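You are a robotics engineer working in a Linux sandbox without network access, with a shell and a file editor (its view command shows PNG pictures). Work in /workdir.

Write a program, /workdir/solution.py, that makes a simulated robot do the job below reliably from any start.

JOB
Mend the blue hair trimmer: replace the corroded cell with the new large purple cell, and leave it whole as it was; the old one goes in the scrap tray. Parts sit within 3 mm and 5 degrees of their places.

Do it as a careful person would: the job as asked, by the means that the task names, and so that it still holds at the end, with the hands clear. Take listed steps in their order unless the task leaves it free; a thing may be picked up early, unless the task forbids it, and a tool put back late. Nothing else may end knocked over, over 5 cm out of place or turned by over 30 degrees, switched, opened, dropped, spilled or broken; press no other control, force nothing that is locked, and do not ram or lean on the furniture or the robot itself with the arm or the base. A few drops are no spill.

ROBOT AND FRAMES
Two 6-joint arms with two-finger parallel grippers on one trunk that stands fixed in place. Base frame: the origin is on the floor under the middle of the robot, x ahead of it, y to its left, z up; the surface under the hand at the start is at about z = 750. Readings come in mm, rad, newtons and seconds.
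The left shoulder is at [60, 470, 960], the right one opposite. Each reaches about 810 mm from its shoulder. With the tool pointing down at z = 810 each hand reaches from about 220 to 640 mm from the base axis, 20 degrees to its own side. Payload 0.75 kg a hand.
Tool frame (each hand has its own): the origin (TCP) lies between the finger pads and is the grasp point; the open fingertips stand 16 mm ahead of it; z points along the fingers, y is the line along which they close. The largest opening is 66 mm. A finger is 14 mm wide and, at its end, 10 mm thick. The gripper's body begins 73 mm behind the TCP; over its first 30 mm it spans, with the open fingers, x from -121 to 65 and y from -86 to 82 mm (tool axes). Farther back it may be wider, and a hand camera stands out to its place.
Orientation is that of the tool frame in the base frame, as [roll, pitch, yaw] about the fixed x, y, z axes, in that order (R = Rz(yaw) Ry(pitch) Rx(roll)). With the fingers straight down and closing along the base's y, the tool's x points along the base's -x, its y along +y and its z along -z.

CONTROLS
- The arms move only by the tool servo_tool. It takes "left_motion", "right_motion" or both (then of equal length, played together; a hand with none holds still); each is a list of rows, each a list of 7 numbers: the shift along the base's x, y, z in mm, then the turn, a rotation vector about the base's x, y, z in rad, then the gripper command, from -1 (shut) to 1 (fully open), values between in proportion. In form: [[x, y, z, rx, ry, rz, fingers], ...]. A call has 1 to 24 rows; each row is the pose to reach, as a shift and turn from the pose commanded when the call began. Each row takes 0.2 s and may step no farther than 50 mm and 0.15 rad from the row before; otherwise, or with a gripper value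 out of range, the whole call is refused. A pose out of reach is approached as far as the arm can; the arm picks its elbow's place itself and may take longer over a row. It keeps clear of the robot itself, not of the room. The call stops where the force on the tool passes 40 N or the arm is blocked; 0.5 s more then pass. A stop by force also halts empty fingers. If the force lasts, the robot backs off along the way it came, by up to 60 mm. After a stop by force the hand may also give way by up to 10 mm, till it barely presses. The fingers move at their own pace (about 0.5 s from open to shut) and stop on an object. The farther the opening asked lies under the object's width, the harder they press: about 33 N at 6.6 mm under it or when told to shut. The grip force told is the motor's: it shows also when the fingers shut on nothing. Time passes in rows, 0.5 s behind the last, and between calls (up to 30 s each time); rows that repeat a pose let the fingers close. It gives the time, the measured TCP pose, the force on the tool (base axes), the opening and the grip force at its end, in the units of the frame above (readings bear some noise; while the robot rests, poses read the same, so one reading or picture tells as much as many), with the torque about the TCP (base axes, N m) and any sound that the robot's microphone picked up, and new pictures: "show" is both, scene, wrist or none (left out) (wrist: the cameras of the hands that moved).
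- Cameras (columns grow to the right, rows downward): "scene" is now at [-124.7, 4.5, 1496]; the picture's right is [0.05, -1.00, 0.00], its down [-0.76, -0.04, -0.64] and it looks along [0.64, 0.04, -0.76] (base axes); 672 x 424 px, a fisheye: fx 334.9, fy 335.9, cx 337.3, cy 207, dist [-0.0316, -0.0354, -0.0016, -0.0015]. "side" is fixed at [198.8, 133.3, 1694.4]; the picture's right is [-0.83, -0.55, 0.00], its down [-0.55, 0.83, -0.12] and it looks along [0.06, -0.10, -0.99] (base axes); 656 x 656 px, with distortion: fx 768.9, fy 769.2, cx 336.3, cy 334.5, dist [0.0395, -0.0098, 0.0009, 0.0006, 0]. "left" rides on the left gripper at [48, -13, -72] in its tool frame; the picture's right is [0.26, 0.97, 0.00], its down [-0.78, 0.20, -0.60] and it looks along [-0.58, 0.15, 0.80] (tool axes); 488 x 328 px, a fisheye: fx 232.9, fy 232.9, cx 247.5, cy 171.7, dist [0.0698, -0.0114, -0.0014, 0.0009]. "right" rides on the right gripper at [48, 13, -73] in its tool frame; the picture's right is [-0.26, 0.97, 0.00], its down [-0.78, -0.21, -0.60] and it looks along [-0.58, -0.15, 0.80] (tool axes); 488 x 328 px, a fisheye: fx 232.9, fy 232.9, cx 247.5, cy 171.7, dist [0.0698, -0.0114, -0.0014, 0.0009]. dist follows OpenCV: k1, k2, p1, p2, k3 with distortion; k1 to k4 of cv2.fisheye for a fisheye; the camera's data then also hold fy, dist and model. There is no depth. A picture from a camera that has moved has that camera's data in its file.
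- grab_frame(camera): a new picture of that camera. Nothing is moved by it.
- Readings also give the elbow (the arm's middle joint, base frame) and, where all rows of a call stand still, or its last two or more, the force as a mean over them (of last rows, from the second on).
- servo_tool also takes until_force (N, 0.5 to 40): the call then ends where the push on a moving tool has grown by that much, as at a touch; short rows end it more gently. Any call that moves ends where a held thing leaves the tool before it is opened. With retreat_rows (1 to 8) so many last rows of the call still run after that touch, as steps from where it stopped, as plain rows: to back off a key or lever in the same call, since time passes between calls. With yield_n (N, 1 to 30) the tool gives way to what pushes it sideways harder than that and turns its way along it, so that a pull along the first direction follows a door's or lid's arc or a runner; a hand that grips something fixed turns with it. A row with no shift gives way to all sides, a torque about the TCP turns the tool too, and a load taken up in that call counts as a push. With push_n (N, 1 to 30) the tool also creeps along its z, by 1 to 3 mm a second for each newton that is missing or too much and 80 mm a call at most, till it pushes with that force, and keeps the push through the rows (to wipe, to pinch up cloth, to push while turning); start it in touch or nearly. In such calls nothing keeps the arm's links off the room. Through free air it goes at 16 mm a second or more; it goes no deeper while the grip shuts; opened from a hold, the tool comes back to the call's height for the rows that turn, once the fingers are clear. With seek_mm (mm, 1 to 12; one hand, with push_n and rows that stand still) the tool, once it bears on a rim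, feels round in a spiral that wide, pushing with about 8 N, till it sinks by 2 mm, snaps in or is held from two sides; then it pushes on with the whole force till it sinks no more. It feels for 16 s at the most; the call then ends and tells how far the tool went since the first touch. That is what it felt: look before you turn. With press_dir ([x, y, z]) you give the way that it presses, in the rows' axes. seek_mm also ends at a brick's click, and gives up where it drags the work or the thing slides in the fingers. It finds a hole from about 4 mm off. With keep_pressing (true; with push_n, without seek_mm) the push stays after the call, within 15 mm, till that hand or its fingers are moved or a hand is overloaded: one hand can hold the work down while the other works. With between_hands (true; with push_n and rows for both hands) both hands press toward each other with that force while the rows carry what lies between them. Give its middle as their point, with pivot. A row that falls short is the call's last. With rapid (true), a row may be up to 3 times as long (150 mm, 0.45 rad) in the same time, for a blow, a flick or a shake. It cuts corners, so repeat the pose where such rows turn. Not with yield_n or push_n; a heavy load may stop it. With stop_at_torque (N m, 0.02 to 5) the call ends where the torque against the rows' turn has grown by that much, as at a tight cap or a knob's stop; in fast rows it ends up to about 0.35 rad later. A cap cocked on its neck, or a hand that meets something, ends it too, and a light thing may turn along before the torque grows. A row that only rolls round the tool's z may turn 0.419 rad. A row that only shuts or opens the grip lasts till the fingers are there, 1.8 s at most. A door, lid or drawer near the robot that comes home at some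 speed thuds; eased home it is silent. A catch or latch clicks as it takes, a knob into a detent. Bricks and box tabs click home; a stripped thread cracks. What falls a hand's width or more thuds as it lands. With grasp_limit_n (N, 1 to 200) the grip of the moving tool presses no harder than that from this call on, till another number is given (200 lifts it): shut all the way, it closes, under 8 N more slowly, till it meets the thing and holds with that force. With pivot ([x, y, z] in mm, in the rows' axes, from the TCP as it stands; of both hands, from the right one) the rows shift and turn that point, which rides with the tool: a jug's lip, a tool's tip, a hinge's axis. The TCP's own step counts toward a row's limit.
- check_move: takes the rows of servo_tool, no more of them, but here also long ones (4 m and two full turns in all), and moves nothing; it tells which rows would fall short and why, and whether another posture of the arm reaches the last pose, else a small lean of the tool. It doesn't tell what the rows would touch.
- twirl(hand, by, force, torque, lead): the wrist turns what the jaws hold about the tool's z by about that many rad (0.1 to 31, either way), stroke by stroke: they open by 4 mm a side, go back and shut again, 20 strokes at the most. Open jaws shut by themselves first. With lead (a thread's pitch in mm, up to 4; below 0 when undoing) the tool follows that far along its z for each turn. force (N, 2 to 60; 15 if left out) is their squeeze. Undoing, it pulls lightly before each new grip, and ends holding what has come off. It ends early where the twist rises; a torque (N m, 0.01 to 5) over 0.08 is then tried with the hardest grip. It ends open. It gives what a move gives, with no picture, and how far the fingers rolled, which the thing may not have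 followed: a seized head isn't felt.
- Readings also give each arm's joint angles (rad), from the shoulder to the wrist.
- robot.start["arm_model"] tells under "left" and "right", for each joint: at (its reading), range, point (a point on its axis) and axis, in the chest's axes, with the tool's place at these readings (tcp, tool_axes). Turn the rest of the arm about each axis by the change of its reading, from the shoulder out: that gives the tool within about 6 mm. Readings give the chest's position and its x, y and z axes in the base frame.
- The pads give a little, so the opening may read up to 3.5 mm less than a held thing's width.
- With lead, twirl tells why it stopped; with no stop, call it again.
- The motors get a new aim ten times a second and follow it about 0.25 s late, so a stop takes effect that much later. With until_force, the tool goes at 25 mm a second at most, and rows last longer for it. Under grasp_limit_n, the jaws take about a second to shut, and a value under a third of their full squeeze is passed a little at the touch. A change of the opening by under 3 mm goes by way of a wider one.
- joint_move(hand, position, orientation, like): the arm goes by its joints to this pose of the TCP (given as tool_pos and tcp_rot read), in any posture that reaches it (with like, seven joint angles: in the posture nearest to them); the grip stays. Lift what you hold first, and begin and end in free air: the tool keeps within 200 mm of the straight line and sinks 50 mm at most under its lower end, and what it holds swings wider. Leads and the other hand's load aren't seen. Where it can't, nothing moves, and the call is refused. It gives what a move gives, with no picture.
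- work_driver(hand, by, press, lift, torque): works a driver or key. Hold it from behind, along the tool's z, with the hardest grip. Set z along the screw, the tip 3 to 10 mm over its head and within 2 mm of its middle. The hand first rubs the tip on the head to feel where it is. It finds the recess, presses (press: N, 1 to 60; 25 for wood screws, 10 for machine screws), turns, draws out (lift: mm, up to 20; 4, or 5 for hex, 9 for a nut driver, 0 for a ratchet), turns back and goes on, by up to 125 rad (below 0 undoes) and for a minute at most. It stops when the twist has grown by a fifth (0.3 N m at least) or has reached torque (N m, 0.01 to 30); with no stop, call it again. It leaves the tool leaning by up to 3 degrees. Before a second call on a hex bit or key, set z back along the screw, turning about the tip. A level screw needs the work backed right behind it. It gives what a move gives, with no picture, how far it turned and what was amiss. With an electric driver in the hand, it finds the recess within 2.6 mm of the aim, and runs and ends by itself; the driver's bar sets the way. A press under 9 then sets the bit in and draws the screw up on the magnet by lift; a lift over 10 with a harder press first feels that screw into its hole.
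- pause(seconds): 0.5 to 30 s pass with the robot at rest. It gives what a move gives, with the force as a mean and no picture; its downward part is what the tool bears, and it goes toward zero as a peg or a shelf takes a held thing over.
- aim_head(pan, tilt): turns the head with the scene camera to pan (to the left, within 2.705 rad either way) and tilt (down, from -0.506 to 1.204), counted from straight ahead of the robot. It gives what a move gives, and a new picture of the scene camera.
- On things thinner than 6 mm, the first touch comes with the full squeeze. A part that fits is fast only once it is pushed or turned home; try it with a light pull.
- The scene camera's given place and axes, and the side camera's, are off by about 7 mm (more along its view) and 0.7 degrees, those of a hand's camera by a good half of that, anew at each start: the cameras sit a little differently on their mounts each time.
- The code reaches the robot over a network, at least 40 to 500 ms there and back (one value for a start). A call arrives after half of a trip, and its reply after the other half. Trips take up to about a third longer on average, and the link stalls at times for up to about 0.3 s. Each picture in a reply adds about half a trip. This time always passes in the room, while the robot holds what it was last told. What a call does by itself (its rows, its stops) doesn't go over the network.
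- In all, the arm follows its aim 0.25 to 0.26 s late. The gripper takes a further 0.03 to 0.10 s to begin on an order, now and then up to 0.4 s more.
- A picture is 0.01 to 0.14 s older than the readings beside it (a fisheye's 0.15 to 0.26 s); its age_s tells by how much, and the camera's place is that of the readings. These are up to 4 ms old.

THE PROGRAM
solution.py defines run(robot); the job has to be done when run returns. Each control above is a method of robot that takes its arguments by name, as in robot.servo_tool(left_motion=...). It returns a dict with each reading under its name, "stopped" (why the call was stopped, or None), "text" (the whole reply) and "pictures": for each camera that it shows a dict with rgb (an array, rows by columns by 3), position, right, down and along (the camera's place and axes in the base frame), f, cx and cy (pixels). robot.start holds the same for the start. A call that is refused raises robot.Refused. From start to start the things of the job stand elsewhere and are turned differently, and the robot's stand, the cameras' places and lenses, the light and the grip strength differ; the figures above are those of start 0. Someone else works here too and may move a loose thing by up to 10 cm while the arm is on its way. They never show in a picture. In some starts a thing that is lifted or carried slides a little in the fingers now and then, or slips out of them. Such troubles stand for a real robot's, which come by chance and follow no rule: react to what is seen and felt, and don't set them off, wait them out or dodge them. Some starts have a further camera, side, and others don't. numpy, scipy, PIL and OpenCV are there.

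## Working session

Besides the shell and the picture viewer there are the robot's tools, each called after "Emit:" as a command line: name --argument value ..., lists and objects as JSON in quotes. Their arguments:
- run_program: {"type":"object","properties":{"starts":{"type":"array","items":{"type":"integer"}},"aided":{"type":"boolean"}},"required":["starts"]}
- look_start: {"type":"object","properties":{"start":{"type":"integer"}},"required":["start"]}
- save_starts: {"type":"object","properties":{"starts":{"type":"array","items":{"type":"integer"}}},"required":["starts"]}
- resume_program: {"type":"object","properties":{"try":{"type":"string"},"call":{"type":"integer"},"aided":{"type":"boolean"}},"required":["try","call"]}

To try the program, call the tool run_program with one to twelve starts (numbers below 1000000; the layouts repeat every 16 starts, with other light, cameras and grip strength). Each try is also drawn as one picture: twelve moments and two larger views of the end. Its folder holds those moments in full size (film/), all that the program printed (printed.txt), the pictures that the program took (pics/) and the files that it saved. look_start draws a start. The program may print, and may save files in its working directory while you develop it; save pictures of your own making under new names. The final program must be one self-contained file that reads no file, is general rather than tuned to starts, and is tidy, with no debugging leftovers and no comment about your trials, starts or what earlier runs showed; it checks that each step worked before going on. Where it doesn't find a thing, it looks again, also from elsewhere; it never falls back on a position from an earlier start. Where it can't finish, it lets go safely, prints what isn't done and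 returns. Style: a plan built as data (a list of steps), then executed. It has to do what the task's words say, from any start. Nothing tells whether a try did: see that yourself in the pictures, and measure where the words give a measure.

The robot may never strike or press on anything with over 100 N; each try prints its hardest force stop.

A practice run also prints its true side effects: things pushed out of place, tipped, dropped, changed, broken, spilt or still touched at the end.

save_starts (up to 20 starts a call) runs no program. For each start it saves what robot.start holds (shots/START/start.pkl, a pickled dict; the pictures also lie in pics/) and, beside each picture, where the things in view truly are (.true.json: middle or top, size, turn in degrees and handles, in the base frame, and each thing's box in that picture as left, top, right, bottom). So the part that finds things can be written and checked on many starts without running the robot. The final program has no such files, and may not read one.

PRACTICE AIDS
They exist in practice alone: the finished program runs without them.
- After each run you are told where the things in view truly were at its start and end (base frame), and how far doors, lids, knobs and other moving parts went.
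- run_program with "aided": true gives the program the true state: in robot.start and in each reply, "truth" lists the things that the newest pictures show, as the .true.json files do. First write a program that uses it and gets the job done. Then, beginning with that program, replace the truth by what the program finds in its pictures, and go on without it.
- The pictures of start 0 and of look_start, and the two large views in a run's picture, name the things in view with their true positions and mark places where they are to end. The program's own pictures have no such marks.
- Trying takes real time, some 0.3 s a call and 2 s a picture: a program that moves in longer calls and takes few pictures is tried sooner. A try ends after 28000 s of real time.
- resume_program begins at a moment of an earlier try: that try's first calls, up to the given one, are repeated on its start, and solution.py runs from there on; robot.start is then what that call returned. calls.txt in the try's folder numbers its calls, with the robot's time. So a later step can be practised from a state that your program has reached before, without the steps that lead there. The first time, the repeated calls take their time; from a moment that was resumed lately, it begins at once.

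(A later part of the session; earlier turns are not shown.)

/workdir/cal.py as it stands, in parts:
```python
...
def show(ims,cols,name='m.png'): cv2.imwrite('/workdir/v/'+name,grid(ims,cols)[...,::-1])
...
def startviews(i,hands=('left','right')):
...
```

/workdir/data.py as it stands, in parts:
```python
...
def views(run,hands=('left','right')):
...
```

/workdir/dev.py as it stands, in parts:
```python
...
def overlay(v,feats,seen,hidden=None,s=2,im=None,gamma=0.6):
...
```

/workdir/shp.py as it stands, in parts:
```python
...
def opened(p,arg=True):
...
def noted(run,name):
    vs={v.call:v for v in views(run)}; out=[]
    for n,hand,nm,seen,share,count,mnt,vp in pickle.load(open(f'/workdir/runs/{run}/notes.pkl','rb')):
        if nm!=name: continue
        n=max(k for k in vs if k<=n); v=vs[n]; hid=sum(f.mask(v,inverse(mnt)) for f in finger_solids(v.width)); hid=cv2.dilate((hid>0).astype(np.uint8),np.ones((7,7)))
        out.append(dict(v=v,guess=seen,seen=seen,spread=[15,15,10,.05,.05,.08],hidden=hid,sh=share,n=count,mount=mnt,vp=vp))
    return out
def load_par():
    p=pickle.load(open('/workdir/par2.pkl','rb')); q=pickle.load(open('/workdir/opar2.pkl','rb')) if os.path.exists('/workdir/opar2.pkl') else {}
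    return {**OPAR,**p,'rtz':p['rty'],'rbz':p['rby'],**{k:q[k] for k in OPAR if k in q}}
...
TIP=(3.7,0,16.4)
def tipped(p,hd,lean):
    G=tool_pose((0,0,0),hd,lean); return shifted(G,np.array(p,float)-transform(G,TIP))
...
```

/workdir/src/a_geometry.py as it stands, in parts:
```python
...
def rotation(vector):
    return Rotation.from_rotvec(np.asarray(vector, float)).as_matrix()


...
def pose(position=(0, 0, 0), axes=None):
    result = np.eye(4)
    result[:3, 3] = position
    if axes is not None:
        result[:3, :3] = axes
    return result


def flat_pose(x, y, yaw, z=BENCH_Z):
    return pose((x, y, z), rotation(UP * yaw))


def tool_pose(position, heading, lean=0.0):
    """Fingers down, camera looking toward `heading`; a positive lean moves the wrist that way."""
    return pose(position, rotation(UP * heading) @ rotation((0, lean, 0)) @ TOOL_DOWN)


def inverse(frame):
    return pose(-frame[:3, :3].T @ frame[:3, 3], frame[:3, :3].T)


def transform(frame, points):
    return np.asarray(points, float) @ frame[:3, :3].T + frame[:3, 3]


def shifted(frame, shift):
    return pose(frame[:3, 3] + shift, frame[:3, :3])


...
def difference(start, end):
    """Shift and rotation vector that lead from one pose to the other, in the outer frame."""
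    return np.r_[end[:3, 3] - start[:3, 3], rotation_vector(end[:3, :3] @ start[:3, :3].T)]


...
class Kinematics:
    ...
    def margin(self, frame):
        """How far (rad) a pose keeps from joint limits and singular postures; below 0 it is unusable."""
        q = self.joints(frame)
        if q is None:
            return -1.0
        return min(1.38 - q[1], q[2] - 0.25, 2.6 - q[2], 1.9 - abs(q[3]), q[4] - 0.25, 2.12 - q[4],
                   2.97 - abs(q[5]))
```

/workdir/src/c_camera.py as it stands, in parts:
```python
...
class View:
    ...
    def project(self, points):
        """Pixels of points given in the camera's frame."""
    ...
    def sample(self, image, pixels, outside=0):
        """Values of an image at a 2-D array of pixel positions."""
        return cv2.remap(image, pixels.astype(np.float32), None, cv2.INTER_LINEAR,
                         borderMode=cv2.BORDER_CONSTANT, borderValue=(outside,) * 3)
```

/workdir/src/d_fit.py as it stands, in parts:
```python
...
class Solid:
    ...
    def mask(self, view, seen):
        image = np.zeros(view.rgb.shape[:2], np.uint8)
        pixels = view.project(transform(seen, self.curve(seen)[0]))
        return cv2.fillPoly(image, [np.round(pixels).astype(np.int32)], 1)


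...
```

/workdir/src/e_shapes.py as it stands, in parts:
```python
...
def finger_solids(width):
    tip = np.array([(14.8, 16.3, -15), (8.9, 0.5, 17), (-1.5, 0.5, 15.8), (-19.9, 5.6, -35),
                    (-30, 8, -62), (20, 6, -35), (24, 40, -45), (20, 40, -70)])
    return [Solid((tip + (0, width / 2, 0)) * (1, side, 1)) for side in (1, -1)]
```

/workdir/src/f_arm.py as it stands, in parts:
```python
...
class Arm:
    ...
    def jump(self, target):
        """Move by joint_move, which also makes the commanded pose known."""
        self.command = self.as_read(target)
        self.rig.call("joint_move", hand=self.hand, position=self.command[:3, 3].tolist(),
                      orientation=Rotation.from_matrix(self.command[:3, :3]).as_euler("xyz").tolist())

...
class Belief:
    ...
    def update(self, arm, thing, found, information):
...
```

```bash
cd /workdir && python3 - <<'E'
import pickle,glob
seen=set()
for f in sorted(glob.glob('runs/*/log.pkl')):
    try: st,log=pickle.load(open(f,'rb'))
    except Exception as e: continue
    for n,k,r in log:
        ex=[x for x in r['text'].split('\n') if not x.startswith(('left_','right_','t:','chest','head')) and 'joints allow' not in x]
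        for x in ex:
            key=(n,''.join(c for c in x if not c.isdigit())[:70])
            if key not in seen: seen.add(key); print(f[5:16],n,'|',x[:330],'|',r.get('stopped'))
E
cat > solution.py <<'E'
import sys; sys.path.insert(0,'/workdir')
from shp import *
@harness
def run(px):
    rig=Rig(px); L,R=rig.left,rig.right
    park={'left':tool_pose((280,380,950),-0.4),'right':tool_pose((280,-380,950),0.4)}
    for a in (L,R): a.jump(park[a.hand])
    px.aim_head(pan=0.1,tilt=0.95)
    if abs(px.start['left_tool_pos'][0]-355.2)>1000: return
    for a,y in ((L,123),(R,-60)):
      for hd in np.radians(range(-180,180,45)):
        for lean in (0.0,0.35):
            out=[]
            for x in range(190,271,10):
                P=tipped((x,y,755),hd,lean)
                if a.margin(P)<0: out.append('-'); continue
                rows=[[*map(float,difference(a.command,F)),0.1] for F in (shifted(P,UP*170),P)]
                r=px.check_move(**{a.hand+'_motion':rows}); t=r['text']
                out.append(t[:0]+str(len(t)))
                if x in(190,270) and hd==0: print(t)
            print(a.hand,round(np.degrees(hd)),lean,*out)
E
```

```text
003_start0/ grab_frame | taken | None
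004_start1/ servo_tool | right hand out of reach, approached as far as the arm can: row 7 (row 7: the arm is stretched; short by 15.0 mm and 0.052 rad) | None
008_start13 servo_tool | heard: pop | None
009_start13 servo_tool | left hand out of reach, approached as far as the arm can: row 1 (row 1: joint 2 at its end (1 is at the shoulder); short by 20.0 mm and 0.0 rad) | None
015_start13 servo_tool | heard: thud | None
018_start13 servo_tool | stopped in row 2 (right hand): the held thing left the tool; the commanded pose is now the measured one | stopped in row 2 (right hand): the held thing left the tool; the commanded pose is now the measured one
021_start13 servo_tool | heard: snap | None
```

Emit:
run_program --starts '[19]' --aided true

```text
start 19: the program ran to its end; ended at 24 s after 282 calls; force stops 0; side effects: none; picture: runs/024_start19/film.png
truly, at the start (base frame, mm): large trimmer shell middle [363.0, 41.0, 764.0], turned -57.0 degrees; large purple cell middle [230.0, 123.0, 759.0], turned 3.0 degrees; blue trimmer cover middle [373.0, 27.0, 769.0], turned -57.0 degrees; scrap tray top [280.0, -185.0, 754.0], turned -90.0 degrees; scrap tray middle [280.0, -185.0, 762.0], turned -90.0 degrees; battery cell middle [505.0, -80.0, 759.0], turned -180.0 degrees; battery cell middle [505.0, -38.0, 759.0], turned -180.0 degrees; spare cell tray middle [505.0, -40.0, 754.0], turned 90.0 degrees; battery cell middle [505.0, 4.0, 759.0], turned -180.0 degrees; brass wool pot middle [534.0, -168.0, 766.0], turned 90.0 degrees; flux brush middle [468.0, -253.0, 754.0], turned -92.0 degrees; new parts tray middle [275.0, 220.0, 756.0], turned -90.0 degrees; flux tin lid middle [534.0, -248.0, 768.0], turned 90.0 degrees; flux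 tin middle [534.0, -248.0, 761.0], turned 90.0 degrees; cordless soldering iron middle [604.0, -200.0, 784.0], turned 90.0 degrees; cell charger plug middle [525.0, 327.0, 806.0], turned 0.0 degrees
truly, at the end (base frame, mm): large trimmer shell middle [363.0, 41.0, 764.0], turned -57.0 degrees; large purple cell middle [230.0, 123.0, 759.0], turned 3.0 degrees; blue trimmer cover middle [373.0, 27.0, 769.0], turned -57.0 degrees; scrap tray top [280.0, -185.0, 754.0], turned -90.0 degrees; new parts tray middle [275.0, 220.0, 756.0], turned -90.0 degrees; stubby screwdriver middle [468.0, -410.0, 766.0], turned 95.0 degrees; scrap tray middle [280.0, -185.0, 762.0], turned -90.0 degrees; contact cleaner nozzle middle [534.0, -516.0, 964.0], slid to -0.0 (shut 0.0, open 3.0); cell charger plug middle [525.0, 327.0, 806.0], turned 0.0 degrees; flux brush middle [468.0, -253.0, 754.0], turned -92.0 degrees; contact cleaner can middle [534.0, -508.0, 853.0], turned 90.0 degrees; computer mouse middle [535.0, -350.0, 772.0], turned 174.0 degrees; clear tape roll middle [532.0, -448.0, 762.0], turned 90.0 degrees; flux tin lid middle [534.0, -248.0, 768.0], turned 90.0 degrees; flux tin middle [534.0, -248.0, 761.0], turned 90.0 degrees; cell charger cord middle [534.0, 235.0, 757.0]
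truly, parts that move: contact cleaner nozzle slides from 0 (shut) to 3 (open) mm: -0 at the start, -0 to -0 on the way, -0 at the end
```

```bash
cd /workdir && cut -c1-400 runs/024_start19/out.txt; ls runs/024_start19/pics
```

```text
left -180 0.0 233 236 21 21 21 21 21 21 21
left -180 0.35 158 158 233 233 233 233 233 233 233
left -135 0.0 158 158 158 233 233 235 21 21 21
left -135 0.35 158 158 158 158 158 236 236 236 236
left -90 0.0 158 158 158 158 233 21 21 21 21
left -90 0.35 158 158 158 158 235 234 234 21 21
left -45 0.0 158 158 158 236 236 21 21 21 21
left -45 0.35 158 158 238 21 21 21 21 21 21
left hand would fall short: row 2 (row 2: the arm would meet the robot's body; short by 21.0 mm and 0.0 rad; no clear posture reaches the last pose from here; it does with the tool turned by [0.0, 0.262, 0.0] rad about the base axes)
every row is in reach
left 0 0.0 233 21 21 21 21 21 21 21 21
every row is in reach
every row is in reach
left 0 0.35 21 21 21 21 21 21 21 21 21
left 45 0.0 158 158 158 236 236 21 21 21 21
left 45 0.35 158 158 235 21 21 21 21 21 21
left 90 0.0 158 158 158 158 233 21 21 21 21
left 90 0.35 - - 158 158 236 237 237 21 21
left 135 0.0 169 169 169 244 244 247 169 169 169
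left 135 0.35 169 169 - - - - - - -
right -180 0.0 234 237 21 21 21 21 21 21 21
right -180 0.35 159 159 234 234 234 234 234 234 234
right -135 0.0 170 170 170 245 245 247 170 170 170
right -135 0.35 170 170 170 170 170 248 248 248 248
right -90 0.0 159 159 159 159 234 21 21 21 21
right -90 0.35 159 159 159 159 236 235 235 21 21
right -45 0.0 159 159 159 237 237 21 21 21 21
right -45 0.35 159 159 239 21 21 21 21 21 21
right hand would fall short: row 2 (row 2: the arm would meet the robot's body; short by 21.0 mm and 0.0 rad; no clear posture reaches the last pose from here; it does with the tool turned by [0.0, 0.262, 0.0] rad about the base axes)
every row is in reach
right 0 0.0 234 21 21 21 21 21 21 21 21
every row is in reach
every row is in reach
right 0 0.35 21 21 21 21 21 21 21 21 21
right 45 0.0 159 159 159 237 237 21 21 21 21
right 45 0.35 159 159 236 21 21 21 21 21 21
right 90 0.0 159 159 159 159 234 21 21 21 21
right 90 0.35 159 159 159 159 237 238 236 21 21
right 135 0.0 159 159 159 234 234 237 21 21 21
right 135 0.35 159 159 159 159 159 239 236 236 236
000_left.json
000_left.png
000_right.json
000_right.png
000_scene.json
000_scene.png
000_side.json
000_side.png
003_scene.json
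003_scene.png
```

```bash
cd /workdir && cat > solution.py <<'E'
import sys; sys.path.insert(0,'/workdir')
from shp import *
@harness
def run(px):
    rig=Rig(px); L,R=rig.left,rig.right
    park={'left':tool_pose((280,380,950),-0.4),'right':tool_pose((280,-380,950),0.4)}
    for a in (L,R): a.jump(park[a.hand])
    px.aim_head(pan=0.1,tilt=0.95)
    rng=np.random.default_rng(0); out=[]
    while len(out)<130:
        a=(L,R)[len(out)%2]; y=rng.uniform(-50,400)*(1 if a is L else -1); hd=rng.uniform(-3.14,3.14); lean=rng.uniform(-0.15,0.5); roll=rng.choice([0,rng.uniform(-.3,.3)]); z=rng.choice([755,755,775,800])
        Rm=tool_pose((0,0,0),hd,lean)[:3,:3]; Rm=rotation(roll*np.array([np.cos(hd),np.sin(hd),0]))@Rm
        P=lambda x:pose(np.array((x,y,z))-Rm@TIP,Rm)
        if min(a.margin(P(x)) for x in(200,300))<0.05: continue
        lo,hi=140,340
        for i in range(6):
            x=(lo+hi)/2; rows=[[*map(float,difference(a.command,F)),0.1] for F in (shifted(P(x),UP*170),P(x))]
            t=px.check_move(**{a.hand+'_motion':rows})['text']
            if "robot's body" in t: lo=x
            else: hi=x
        out.append(P((lo+hi)/2)); print(a.hand,round(y),round(hd,2),round(lean,2),round(roll,2),z,(lo+hi)/2)
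    pickle.dump(out,open('body.pkl','wb'))
E
```

```text
(no output)
```

Emit:
run_program --starts '[20]' --aided true

```text
start 20: the program ran to its end; ended at 321 s after 783 calls; force stops 0; side effects: none; picture: runs/025_start20/film.png
truly, at the start (base frame, mm): large trimmer shell middle [353.0, 22.0, 764.0], turned -104.0 degrees; large purple cell middle [251.0, -60.0, 759.0], turned 76.0 degrees; blue trimmer cover middle [349.0, 5.0, 769.0], turned -104.0 degrees; scrap tray top [280.0, -185.0, 754.0], turned -90.0 degrees; scrap tray middle [280.0, -185.0, 762.0], turned -90.0 degrees; new parts tray middle [275.0, 220.0, 756.0], turned -90.0 degrees; charger button middle [558.0, 120.0, 775.0], slid to -0.0 (shut 0.0, open 1.0); battery cell middle [505.0, 4.0, 759.0], turned 180.0 degrees; flux brush middle [468.0, -253.0, 754.0], turned -92.0 degrees; battery cell middle [505.0, -80.0, 759.0], turned 180.0 degrees; cell charger plug middle [525.0, 327.0, 806.0], turned 0.0 degrees; brass wool pot middle [534.0, -168.0, 766.0], turned 90.0 degrees; cell charger spring contact middle [587.0, 112.0, 780.0], slid to -0.6 (shut -1.0, open 2.0); cell charger cord middle [534.0, 235.0, 757.0]; battery cell middle [505.0, -38.0, 759.0], turned 180.0 degrees; cell charger middle [570.0, 90.0, 768.0], turned -90.0 degrees
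truly, at the end (base frame, mm): large trimmer shell middle [353.0, 22.0, 764.0], turned -104.0 degrees; large purple cell middle [251.0, -60.0, 759.0], turned 76.0 degrees; blue trimmer cover middle [349.0, 5.0, 769.0], turned -104.0 degrees; scrap tray top [280.0, -185.0, 754.0], turned -90.0 degrees; new parts tray middle [275.0, 220.0, 756.0], turned -90.0 degrees; stubby screwdriver middle [468.0, -410.0, 766.0], turned 95.0 degrees; scrap tray middle [280.0, -185.0, 762.0], turned -90.0 degrees; contact cleaner nozzle middle [534.0, -516.0, 964.0], slid to -0.0 (shut 0.0, open 3.0); cell charger plug middle [525.0, 327.0, 806.0], turned 0.0 degrees; contact cleaner can middle [534.0, -508.0, 853.0], turned 90.0 degrees; flux brush middle [468.0, -253.0, 754.0], turned -92.0 degrees; computer mouse middle [535.0, -350.0, 772.0], turned 174.0 degrees; clear tape roll middle [532.0, -448.0, 762.0], turned 90.0 degrees; flux tin lid middle [534.0, -248.0, 768.0], turned 90.0 degrees; flux tin middle [534.0, -248.0, 761.0], turned 90.0 degrees; cell charger cord middle [534.0, 235.0, 757.0]
truly, parts that move: charger button slides from 0 (shut) to 1 (open) mm: -0 at the start, -0 to -0 on the way, -0 at the end; cell charger spring contact slides from -1 (shut) to 2 (open) mm: -0.6 at the start, -0.6 to -0.6 on the way, -0.6 at the end; contact cleaner nozzle slides from 0 (shut) to 3 (open) mm: -0 at the start, -0 to -0 on the way, -0 at the end
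```

```bash
cd /workdir && cat > t13.py <<'E'
from shp import *
from scipy.optimize import least_squares
Ps=pickle.load(open('runs/025_start20/body.pkl','rb'))
X=np.array([transform(P,TIP)[0] for P in Ps]); print(np.sort(X).round())
def hull(p):
    return np.array([(p[0],s*p[1],p[2]) for s in(1,-1)]+[(p[3],s*p[4],p[5]) for s in(1,-1)]+[(p[6],s*p[7],p[8]) for s in(1,-1)]+[(p[11],s*p[12],p[13]) for s in(1,-1)])
def clear(P,p):
    q=transform(P,hull(p)); return np.min(np.maximum(q[:,0]-p[9],q[:,2]-p[10]))
p0=np.array([0,86,-73,66,25,-72,-121,28,-95,150,855,0,50,-20.])
ok=(X>145)&(X<335)
def res(p): return np.r_[[clear(P,p) if o else (min(clear(P,p),0) if x<145 else max(clear(P,p),0)) for P,o,x in zip(Ps,ok,X)],(p-p0)*0.15]
best=min((least_squares(res,p0+np.random.default_rng(i).normal(0,8,len(p0)),loss='soft_l1',f_scale=3) for i in range(8)),key=lambda r:r.cost)
print(best.x.round(),best.cost); print(np.sort(res(best.x)[:len(Ps)]).round())
E
python3 t13.py
```

```text
[142. 142. 142. 142. 142. 142. 142. 185. 185. 185. 188. 188. 188. 188. 188. 188. 188. 188. 192. 192. 192. 195. 195. 195. 195. 195. 198. 198. 198. 198. 198. 201. 204.
 204. 204. 204. 207. 207. 207. 210. 210. 210. 210. 213. 213. 213. 213. 217. 217. 217. 217. 217. 217. 217. 217. 217. 217. 220. 220. 220. 220. 220. 220. 223. 223. 223.
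 226. 226. 226. 226. 226. 226. 226. 226. 226. 226. 226. 229. 229. 229. 229. 229. 229. 229. 229. 232. 232. 232. 232. 232. 232. 232. 232. 235. 235. 235. 235. 235. 235.
 235. 235. 238. 238. 238. 238. 242. 242. 242. 242. 242. 242. 242. 242. 245. 248. 248. 251. 251. 251. 254. 254. 254. 254. 263. 279. 288. 326. 338. 338. 338.]
[   2.   66.  -69.   45.    0.  -68. -108.   -0.  -88.  204.  837.   -2.   35.  -23.] 1210.5992325312654
[-54. -50. -45. -44. -43. -24.  -8.  -8.  -6.  -6.  -6.  -6.  -6.  -5.  -5.  -5.  -5.  -4.  -3.  -3.  -3.  -3.  -3.  -3.  -3.  -3.  -3.  -3.  -3.  -3.  -2.  -2.  -2.
  -2.  -2.  -2.  -2.  -1.  -1.  -1.  -1.  -1.  -1.  -1.  -1.  -1.  -1.  -1.  -1.  -0.  -0.  -0.  -0.  -0.  -0.  -0.  -0.  -0.  -0.   0.   0.   0.   0.   0.   0.   0.
   0.   0.   0.   0.   0.   0.   0.   0.   0.   0.   1.   1.   1.   1.   1.   1.   1.   1.   1.   1.   1.   1.   1.   1.   1.   1.   2.   2.   2.   2.   2.   2.   2.
   2.   2.   2.   2.   2.   2.   3.   3.   3.   3.   3.   3.   3.   3.   4.   4.   4.   4.   4.   4.   4.   4.   4.   4.   5.   7.   7.   7.   9.  10.  14.]
```

```bash
cd /workdir && cat > t14.py <<'E'
from shp import *
def orth(v,z=755,s=2.0):
    Y,X=np.meshgrid(np.arange(560,-620,-s),np.arange(700,160,-s))
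    return v.sample(v.rgb,v.project(transform(inverse(v.pose),np.stack([X,Y,X*0+z],-1))))
if __name__=='__main__':
    ims=[]
    for r in ('024_start19','025_start20','012_start6','012_start2','011_start14','012_start9'):
        v=views(r,('scene',))[-1]; ims.append(cv2.resize(orth(v),None,fx=1.5,fy=1.5).astype(np.uint8))
    show(ims,2)
E
python3 t14.py
```

```text
(no output)
```

View /workdir/v/m.png

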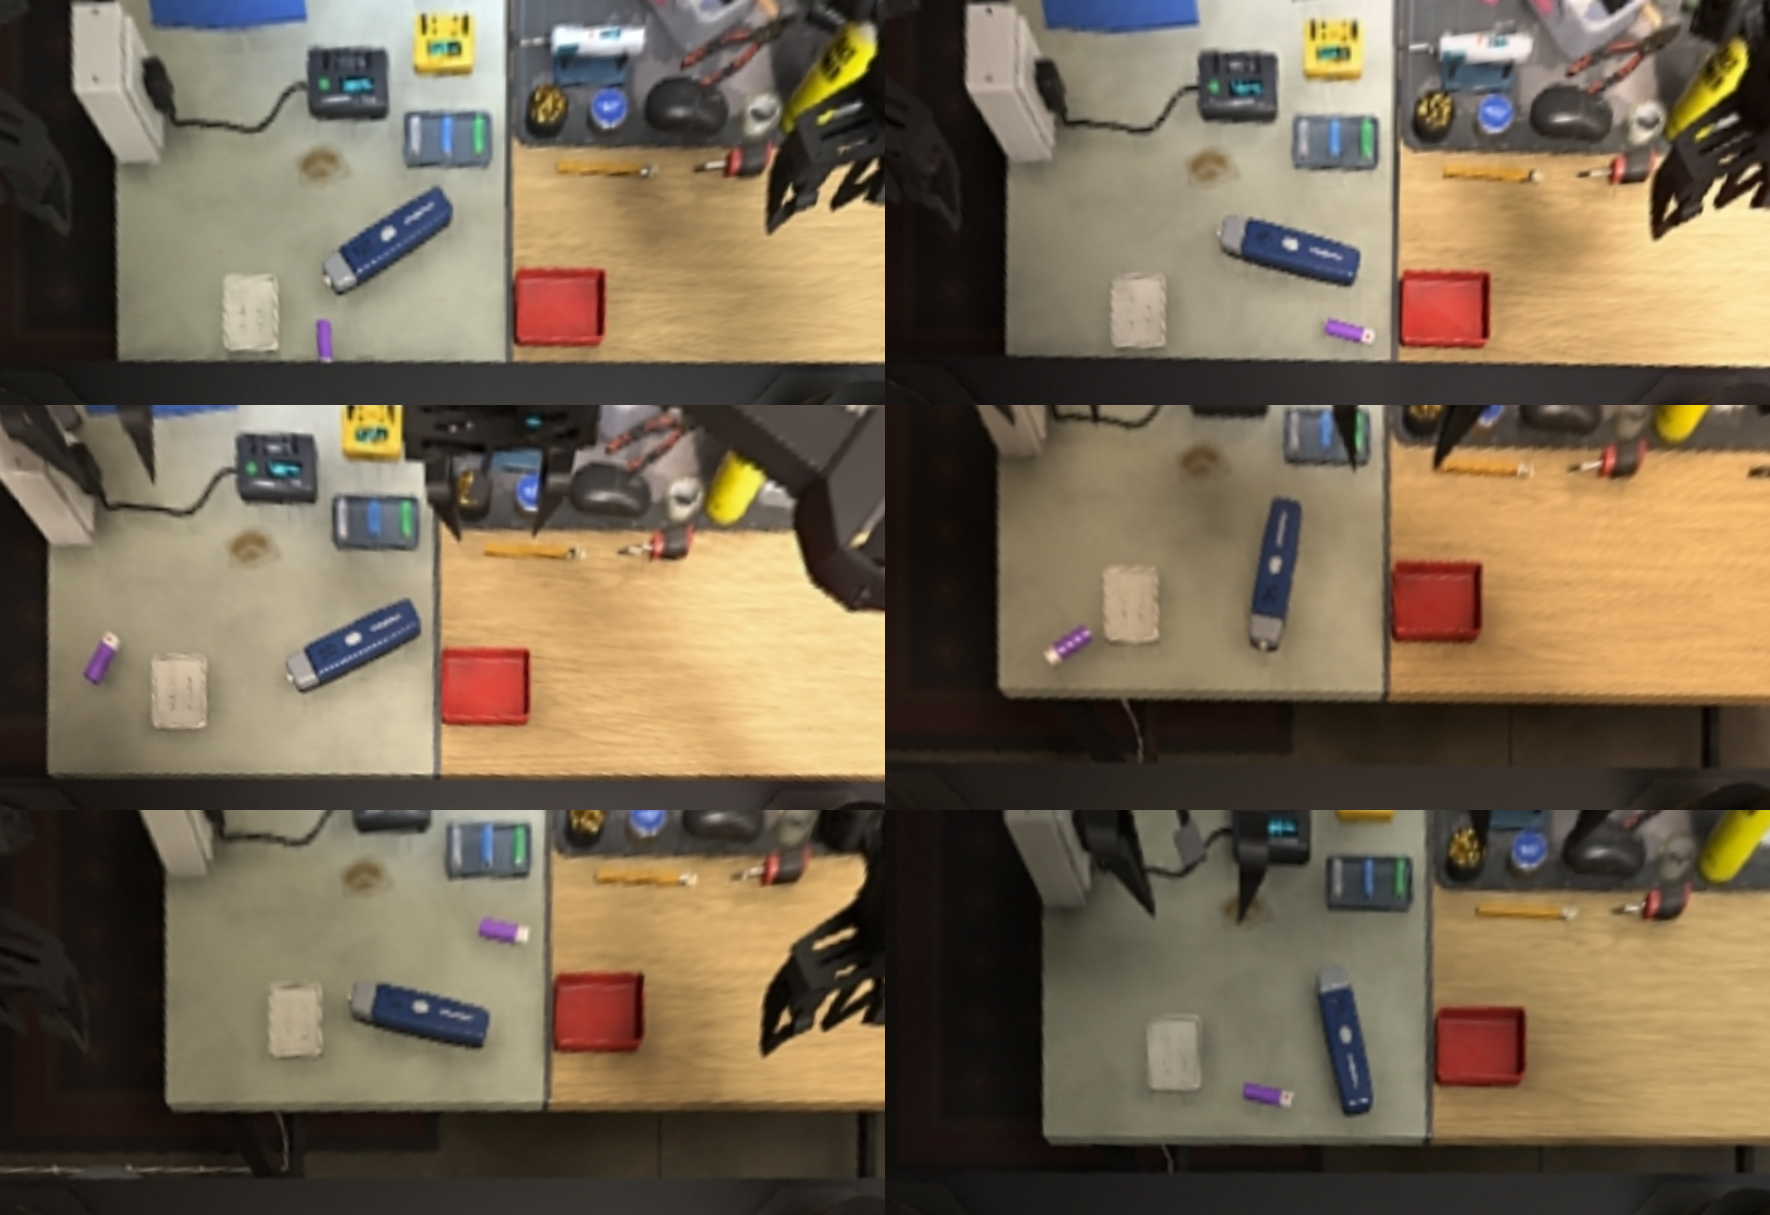

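```bash
cd /workdir && cat > t15.py <<'E'
from shp import *
import json
def stats(v,P):
    c=v.sample(v.rgb,v.project(transform(inverse(v.pose),P))[None])[0]; l=np.log(c+8); return np.median(np.c_[l[:,0]-l[:,1],l[:,2]-l[:,1],l[:,1]],0)
def rect(T,x0,x1,w,z): return transform(T,[(x,y,z) for x in np.linspace(x0,x1,8) for y in np.linspace(-w,w,4)])
np.set_printoptions(precision=2)
for i in range(16):
    v=startviews(i,('scene',))[0]; T={t['name']:flat_pose(*t['centre'][:2],np.radians(t.get('yaw',0))) for t in json.load(open(f'shots/{i}/pics/000_scene.true.json'))['things'] if 'centre' in t}
    o=[]
    for n,a in (('large trimmer shell',(-50,80,10,27)),('scrap tray',(-30,30,20,4)),('new parts tray',(-100,100,100,0))):
        o.append(stats(v,rect(T[n],*a)) if n in T else None)
    l=np.log(v.rgb+8); m=np.minimum(l[...,0]-l[...,1],l[...,2]-l[...,1]); m[l[...,2]<4.3]=0; k=np.argsort(-m.ravel())[:60]; q=l.reshape(-1,3)[k]
    print(i,'blue',o[0],'red',o[1],'mat',o[2],'purple',np.median(np.c_[q[:,0]-q[:,1],q[:,2]-q[:,1],q[:,1]],0))
for run,name,rs in (('015_start13','open',[(36,66,6,20),(22,32,6,20),(-85,-62,12,26),(-5,80,19,5)]),('021_start13','cell',[(-15,30,6,7),(-30,-19,6,7),(-15,30,40,-9)]),('023_start13','cover',[(-50,80,15,27)]),('012_start6','trimmer',[(-50,80,15,27),(-85,-62,12,26)]),('012_start2','trimmer',[(-50,80,15,27),(-85,-62,12,26)])):
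    try: its=noted(run,name)
    except Exception as e: print(run,e); continue
    for I in its[:5]:
        v=I['v']; print(run,name,*[stats(v,rect(v.pose@I['seen'],*r)) for r in rs])
E
python3 t15.py
```

```text
0 blue [-0.1   0.29  4.22] red [ 1.1  -0.15  4.11] mat [ 0.06 -0.15  4.8 ] purple [0.44 0.63 4.48]
1 blue [-0.1   0.27  4.2 ] red [ 1.08 -0.18  4.23] mat [ 0.08 -0.2   5.03] purple [0.52 0.66 4.54]
2 blue [-0.07  0.28  4.14] red [ 1.08 -0.23  4.01] mat [ 0.12 -0.25  4.91] purple [0.47 0.48 4.38]
3 blue [-0.15  0.35  4.29] red [ 0.99 -0.15  4.37] mat [ 0.06 -0.18  5.01] purple [0.49 0.67 4.59]
4 blue [-0.17  0.32  4.24] red [ 1.   -0.14  4.15] mat [ 0.04 -0.17  4.91] purple [0.47 0.68 4.55]
5 blue [ 0.04 -0.13  4.92] red [ 1.05 -0.22  4.13] mat [ 0.07 -0.23  5.03] purple [0.4  0.48 4.56]
6 blue [-0.13  0.31  4.36] red [ 1.01 -0.15  4.42] mat [ 0.07 -0.18  5.07] purple [0.48 0.61 4.41]
7 blue [-0.14  0.37  4.06] red [ 1.03 -0.14  4.08] mat [ 0.08 -0.18  4.81] purple [0.52 0.65 4.31]
8 blue [-0.12  0.27  4.14] red [ 1.08 -0.24  4.22] mat [ 0.1  -0.26  4.88] purple [0.52 0.57 4.37]
9 blue [-0.2   0.36  4.06] red [ 1.   -0.14  4.01] mat [ 0.03 -0.17  4.82] purple [0.46 0.7  4.32]
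10 blue [-0.16  0.35  4.13] red [ 1.   -0.15  4.16] mat [ 0.05 -0.18  4.88] purple [0.45 0.63 4.42]
11 blue [-0.13  0.34  3.98] red [ 1.05 -0.18  4.1 ] mat [ 0.07 -0.19  4.81] purple [0.49 0.64 4.32]
12 blue [-0.05  0.14  4.37] red [ 1.03 -0.16  4.22] mat [ 0.05 -0.18  4.97] purple [0.45 0.61 4.41]
13 blue [-0.19  0.41  4.18] red [ 1.03 -0.11  4.13] mat [ 0.04 -0.13  4.96] purple [0.47 0.73 4.49]
14 blue [-0.11  0.23  4.27] red [ 1.   -0.18  4.09] mat [ 0.06 -0.22  4.86] purple [0.45 0.59 4.42]
15 blue [-0.13  0.34  4.14] red [ 1.08 -0.18  4.08] mat [ 0.09 -0.2   4.84] purple [0.47 0.6  4.19]
015_start13 open [0.58 0.38 4.76] [ 0.05 -0.05  5.34] [ 0.03 -0.01  4.65] [0.05 0.02 3.83]
015_start13 open [0.53 0.3  4.49] [ 0.06 -0.07  4.94] [ 0.03 -0.03  4.09] [0.08 0.05 3.64]
015_start13 open [0.55 0.32 4.53] [ 0.05 -0.06  5.08] [ 0.03 -0.01  4.6 ] [0.08 0.12 3.32]
015_start13 open [0.56 0.35 4.82] [ 0.06 -0.04  5.38] [ 0.02 -0.    4.62] [ 0.07 -0.01  3.87]
015_start13 open [0.65 0.32 4.82] [ 0.11 -0.1   5.35] [ 0.07 -0.04  5.01] [0.12 0.08 3.8 ]
021_start13 cell [0.52 0.65 4.4 ] [ 0.11 -0.12  5.11] [ 0.09 -0.15  4.97]
021_start13 cell [0.53 0.65 4.22] [ 0.13 -0.17  4.42] [ 0.1  -0.14  4.68]
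021_start13 cell [0.52 0.64 4.07] [ 0.13 -0.14  4.49] [ 0.11 -0.13  3.82]
021_start13 cell [0.54 0.65 3.73] [ 0.14 -0.16  4.42] [ 0.12 -0.16  3.45]
023_start13 cover [-0.    0.18  4.44]
023_start13 cover [ 0.23 -0.29  4.64]
023_start13 cover [-0.02  0.21  4.46]
023_start13 cover [-0.04  0.22  4.23]
023_start13 cover [-0.01  0.23  4.05]
012_start6 [Errno 2] No such file or directory: '/workdir/runs/012_start6/notes.pkl'
012_start2 [Errno 2] No such file or directory: '/workdir/runs/012_start2/notes.pkl'
```

```bash
cd /workdir && cat > t16.py <<'E'
from shp import *
par=load_par(); par.update(m0=-47,m1=-11.4,mw=13.1,mz=23,cz=13)
def noted(run,name):
    vs={v.call:v for v in views(run)}; out=[]
    for n,hand,nm,seen,share,count,mnt,vp in pickle.load(open(f'/workdir/runs/{run}/notes.pkl','rb')):
        if nm!=name: continue
        n=max(k for k in vs if k<=n); v=vs[n]; hid=sum(f.mask(v,inverse(mnt)) for f in finger_solids(v.width)); hid=cv2.dilate((hid>0).astype(np.uint8),np.ones((7,7)))
        out.append(dict(v=v,guess=seen,seen=seen,spread=[15,15,10,.05,.05,.08],hidden=hid,sh=share,n=count,mount=mnt,vp=vp))
    return out
if __name__=='__main__':
    ims=[]
    for I,arg in [(I,False) for I in noted('021_start13','empty')[:4]]+[(I,True) for I in noted('016_start13','open')[:2]]:
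        v=I['v']; im=overlay(v,opened(par,arg),I['seen'],I['hidden'],s=3,gamma=0.5); ims.append(im[:780,400:1000])
    show(ims,3)
E
python3 t16.py
```

```text
(no output)
```

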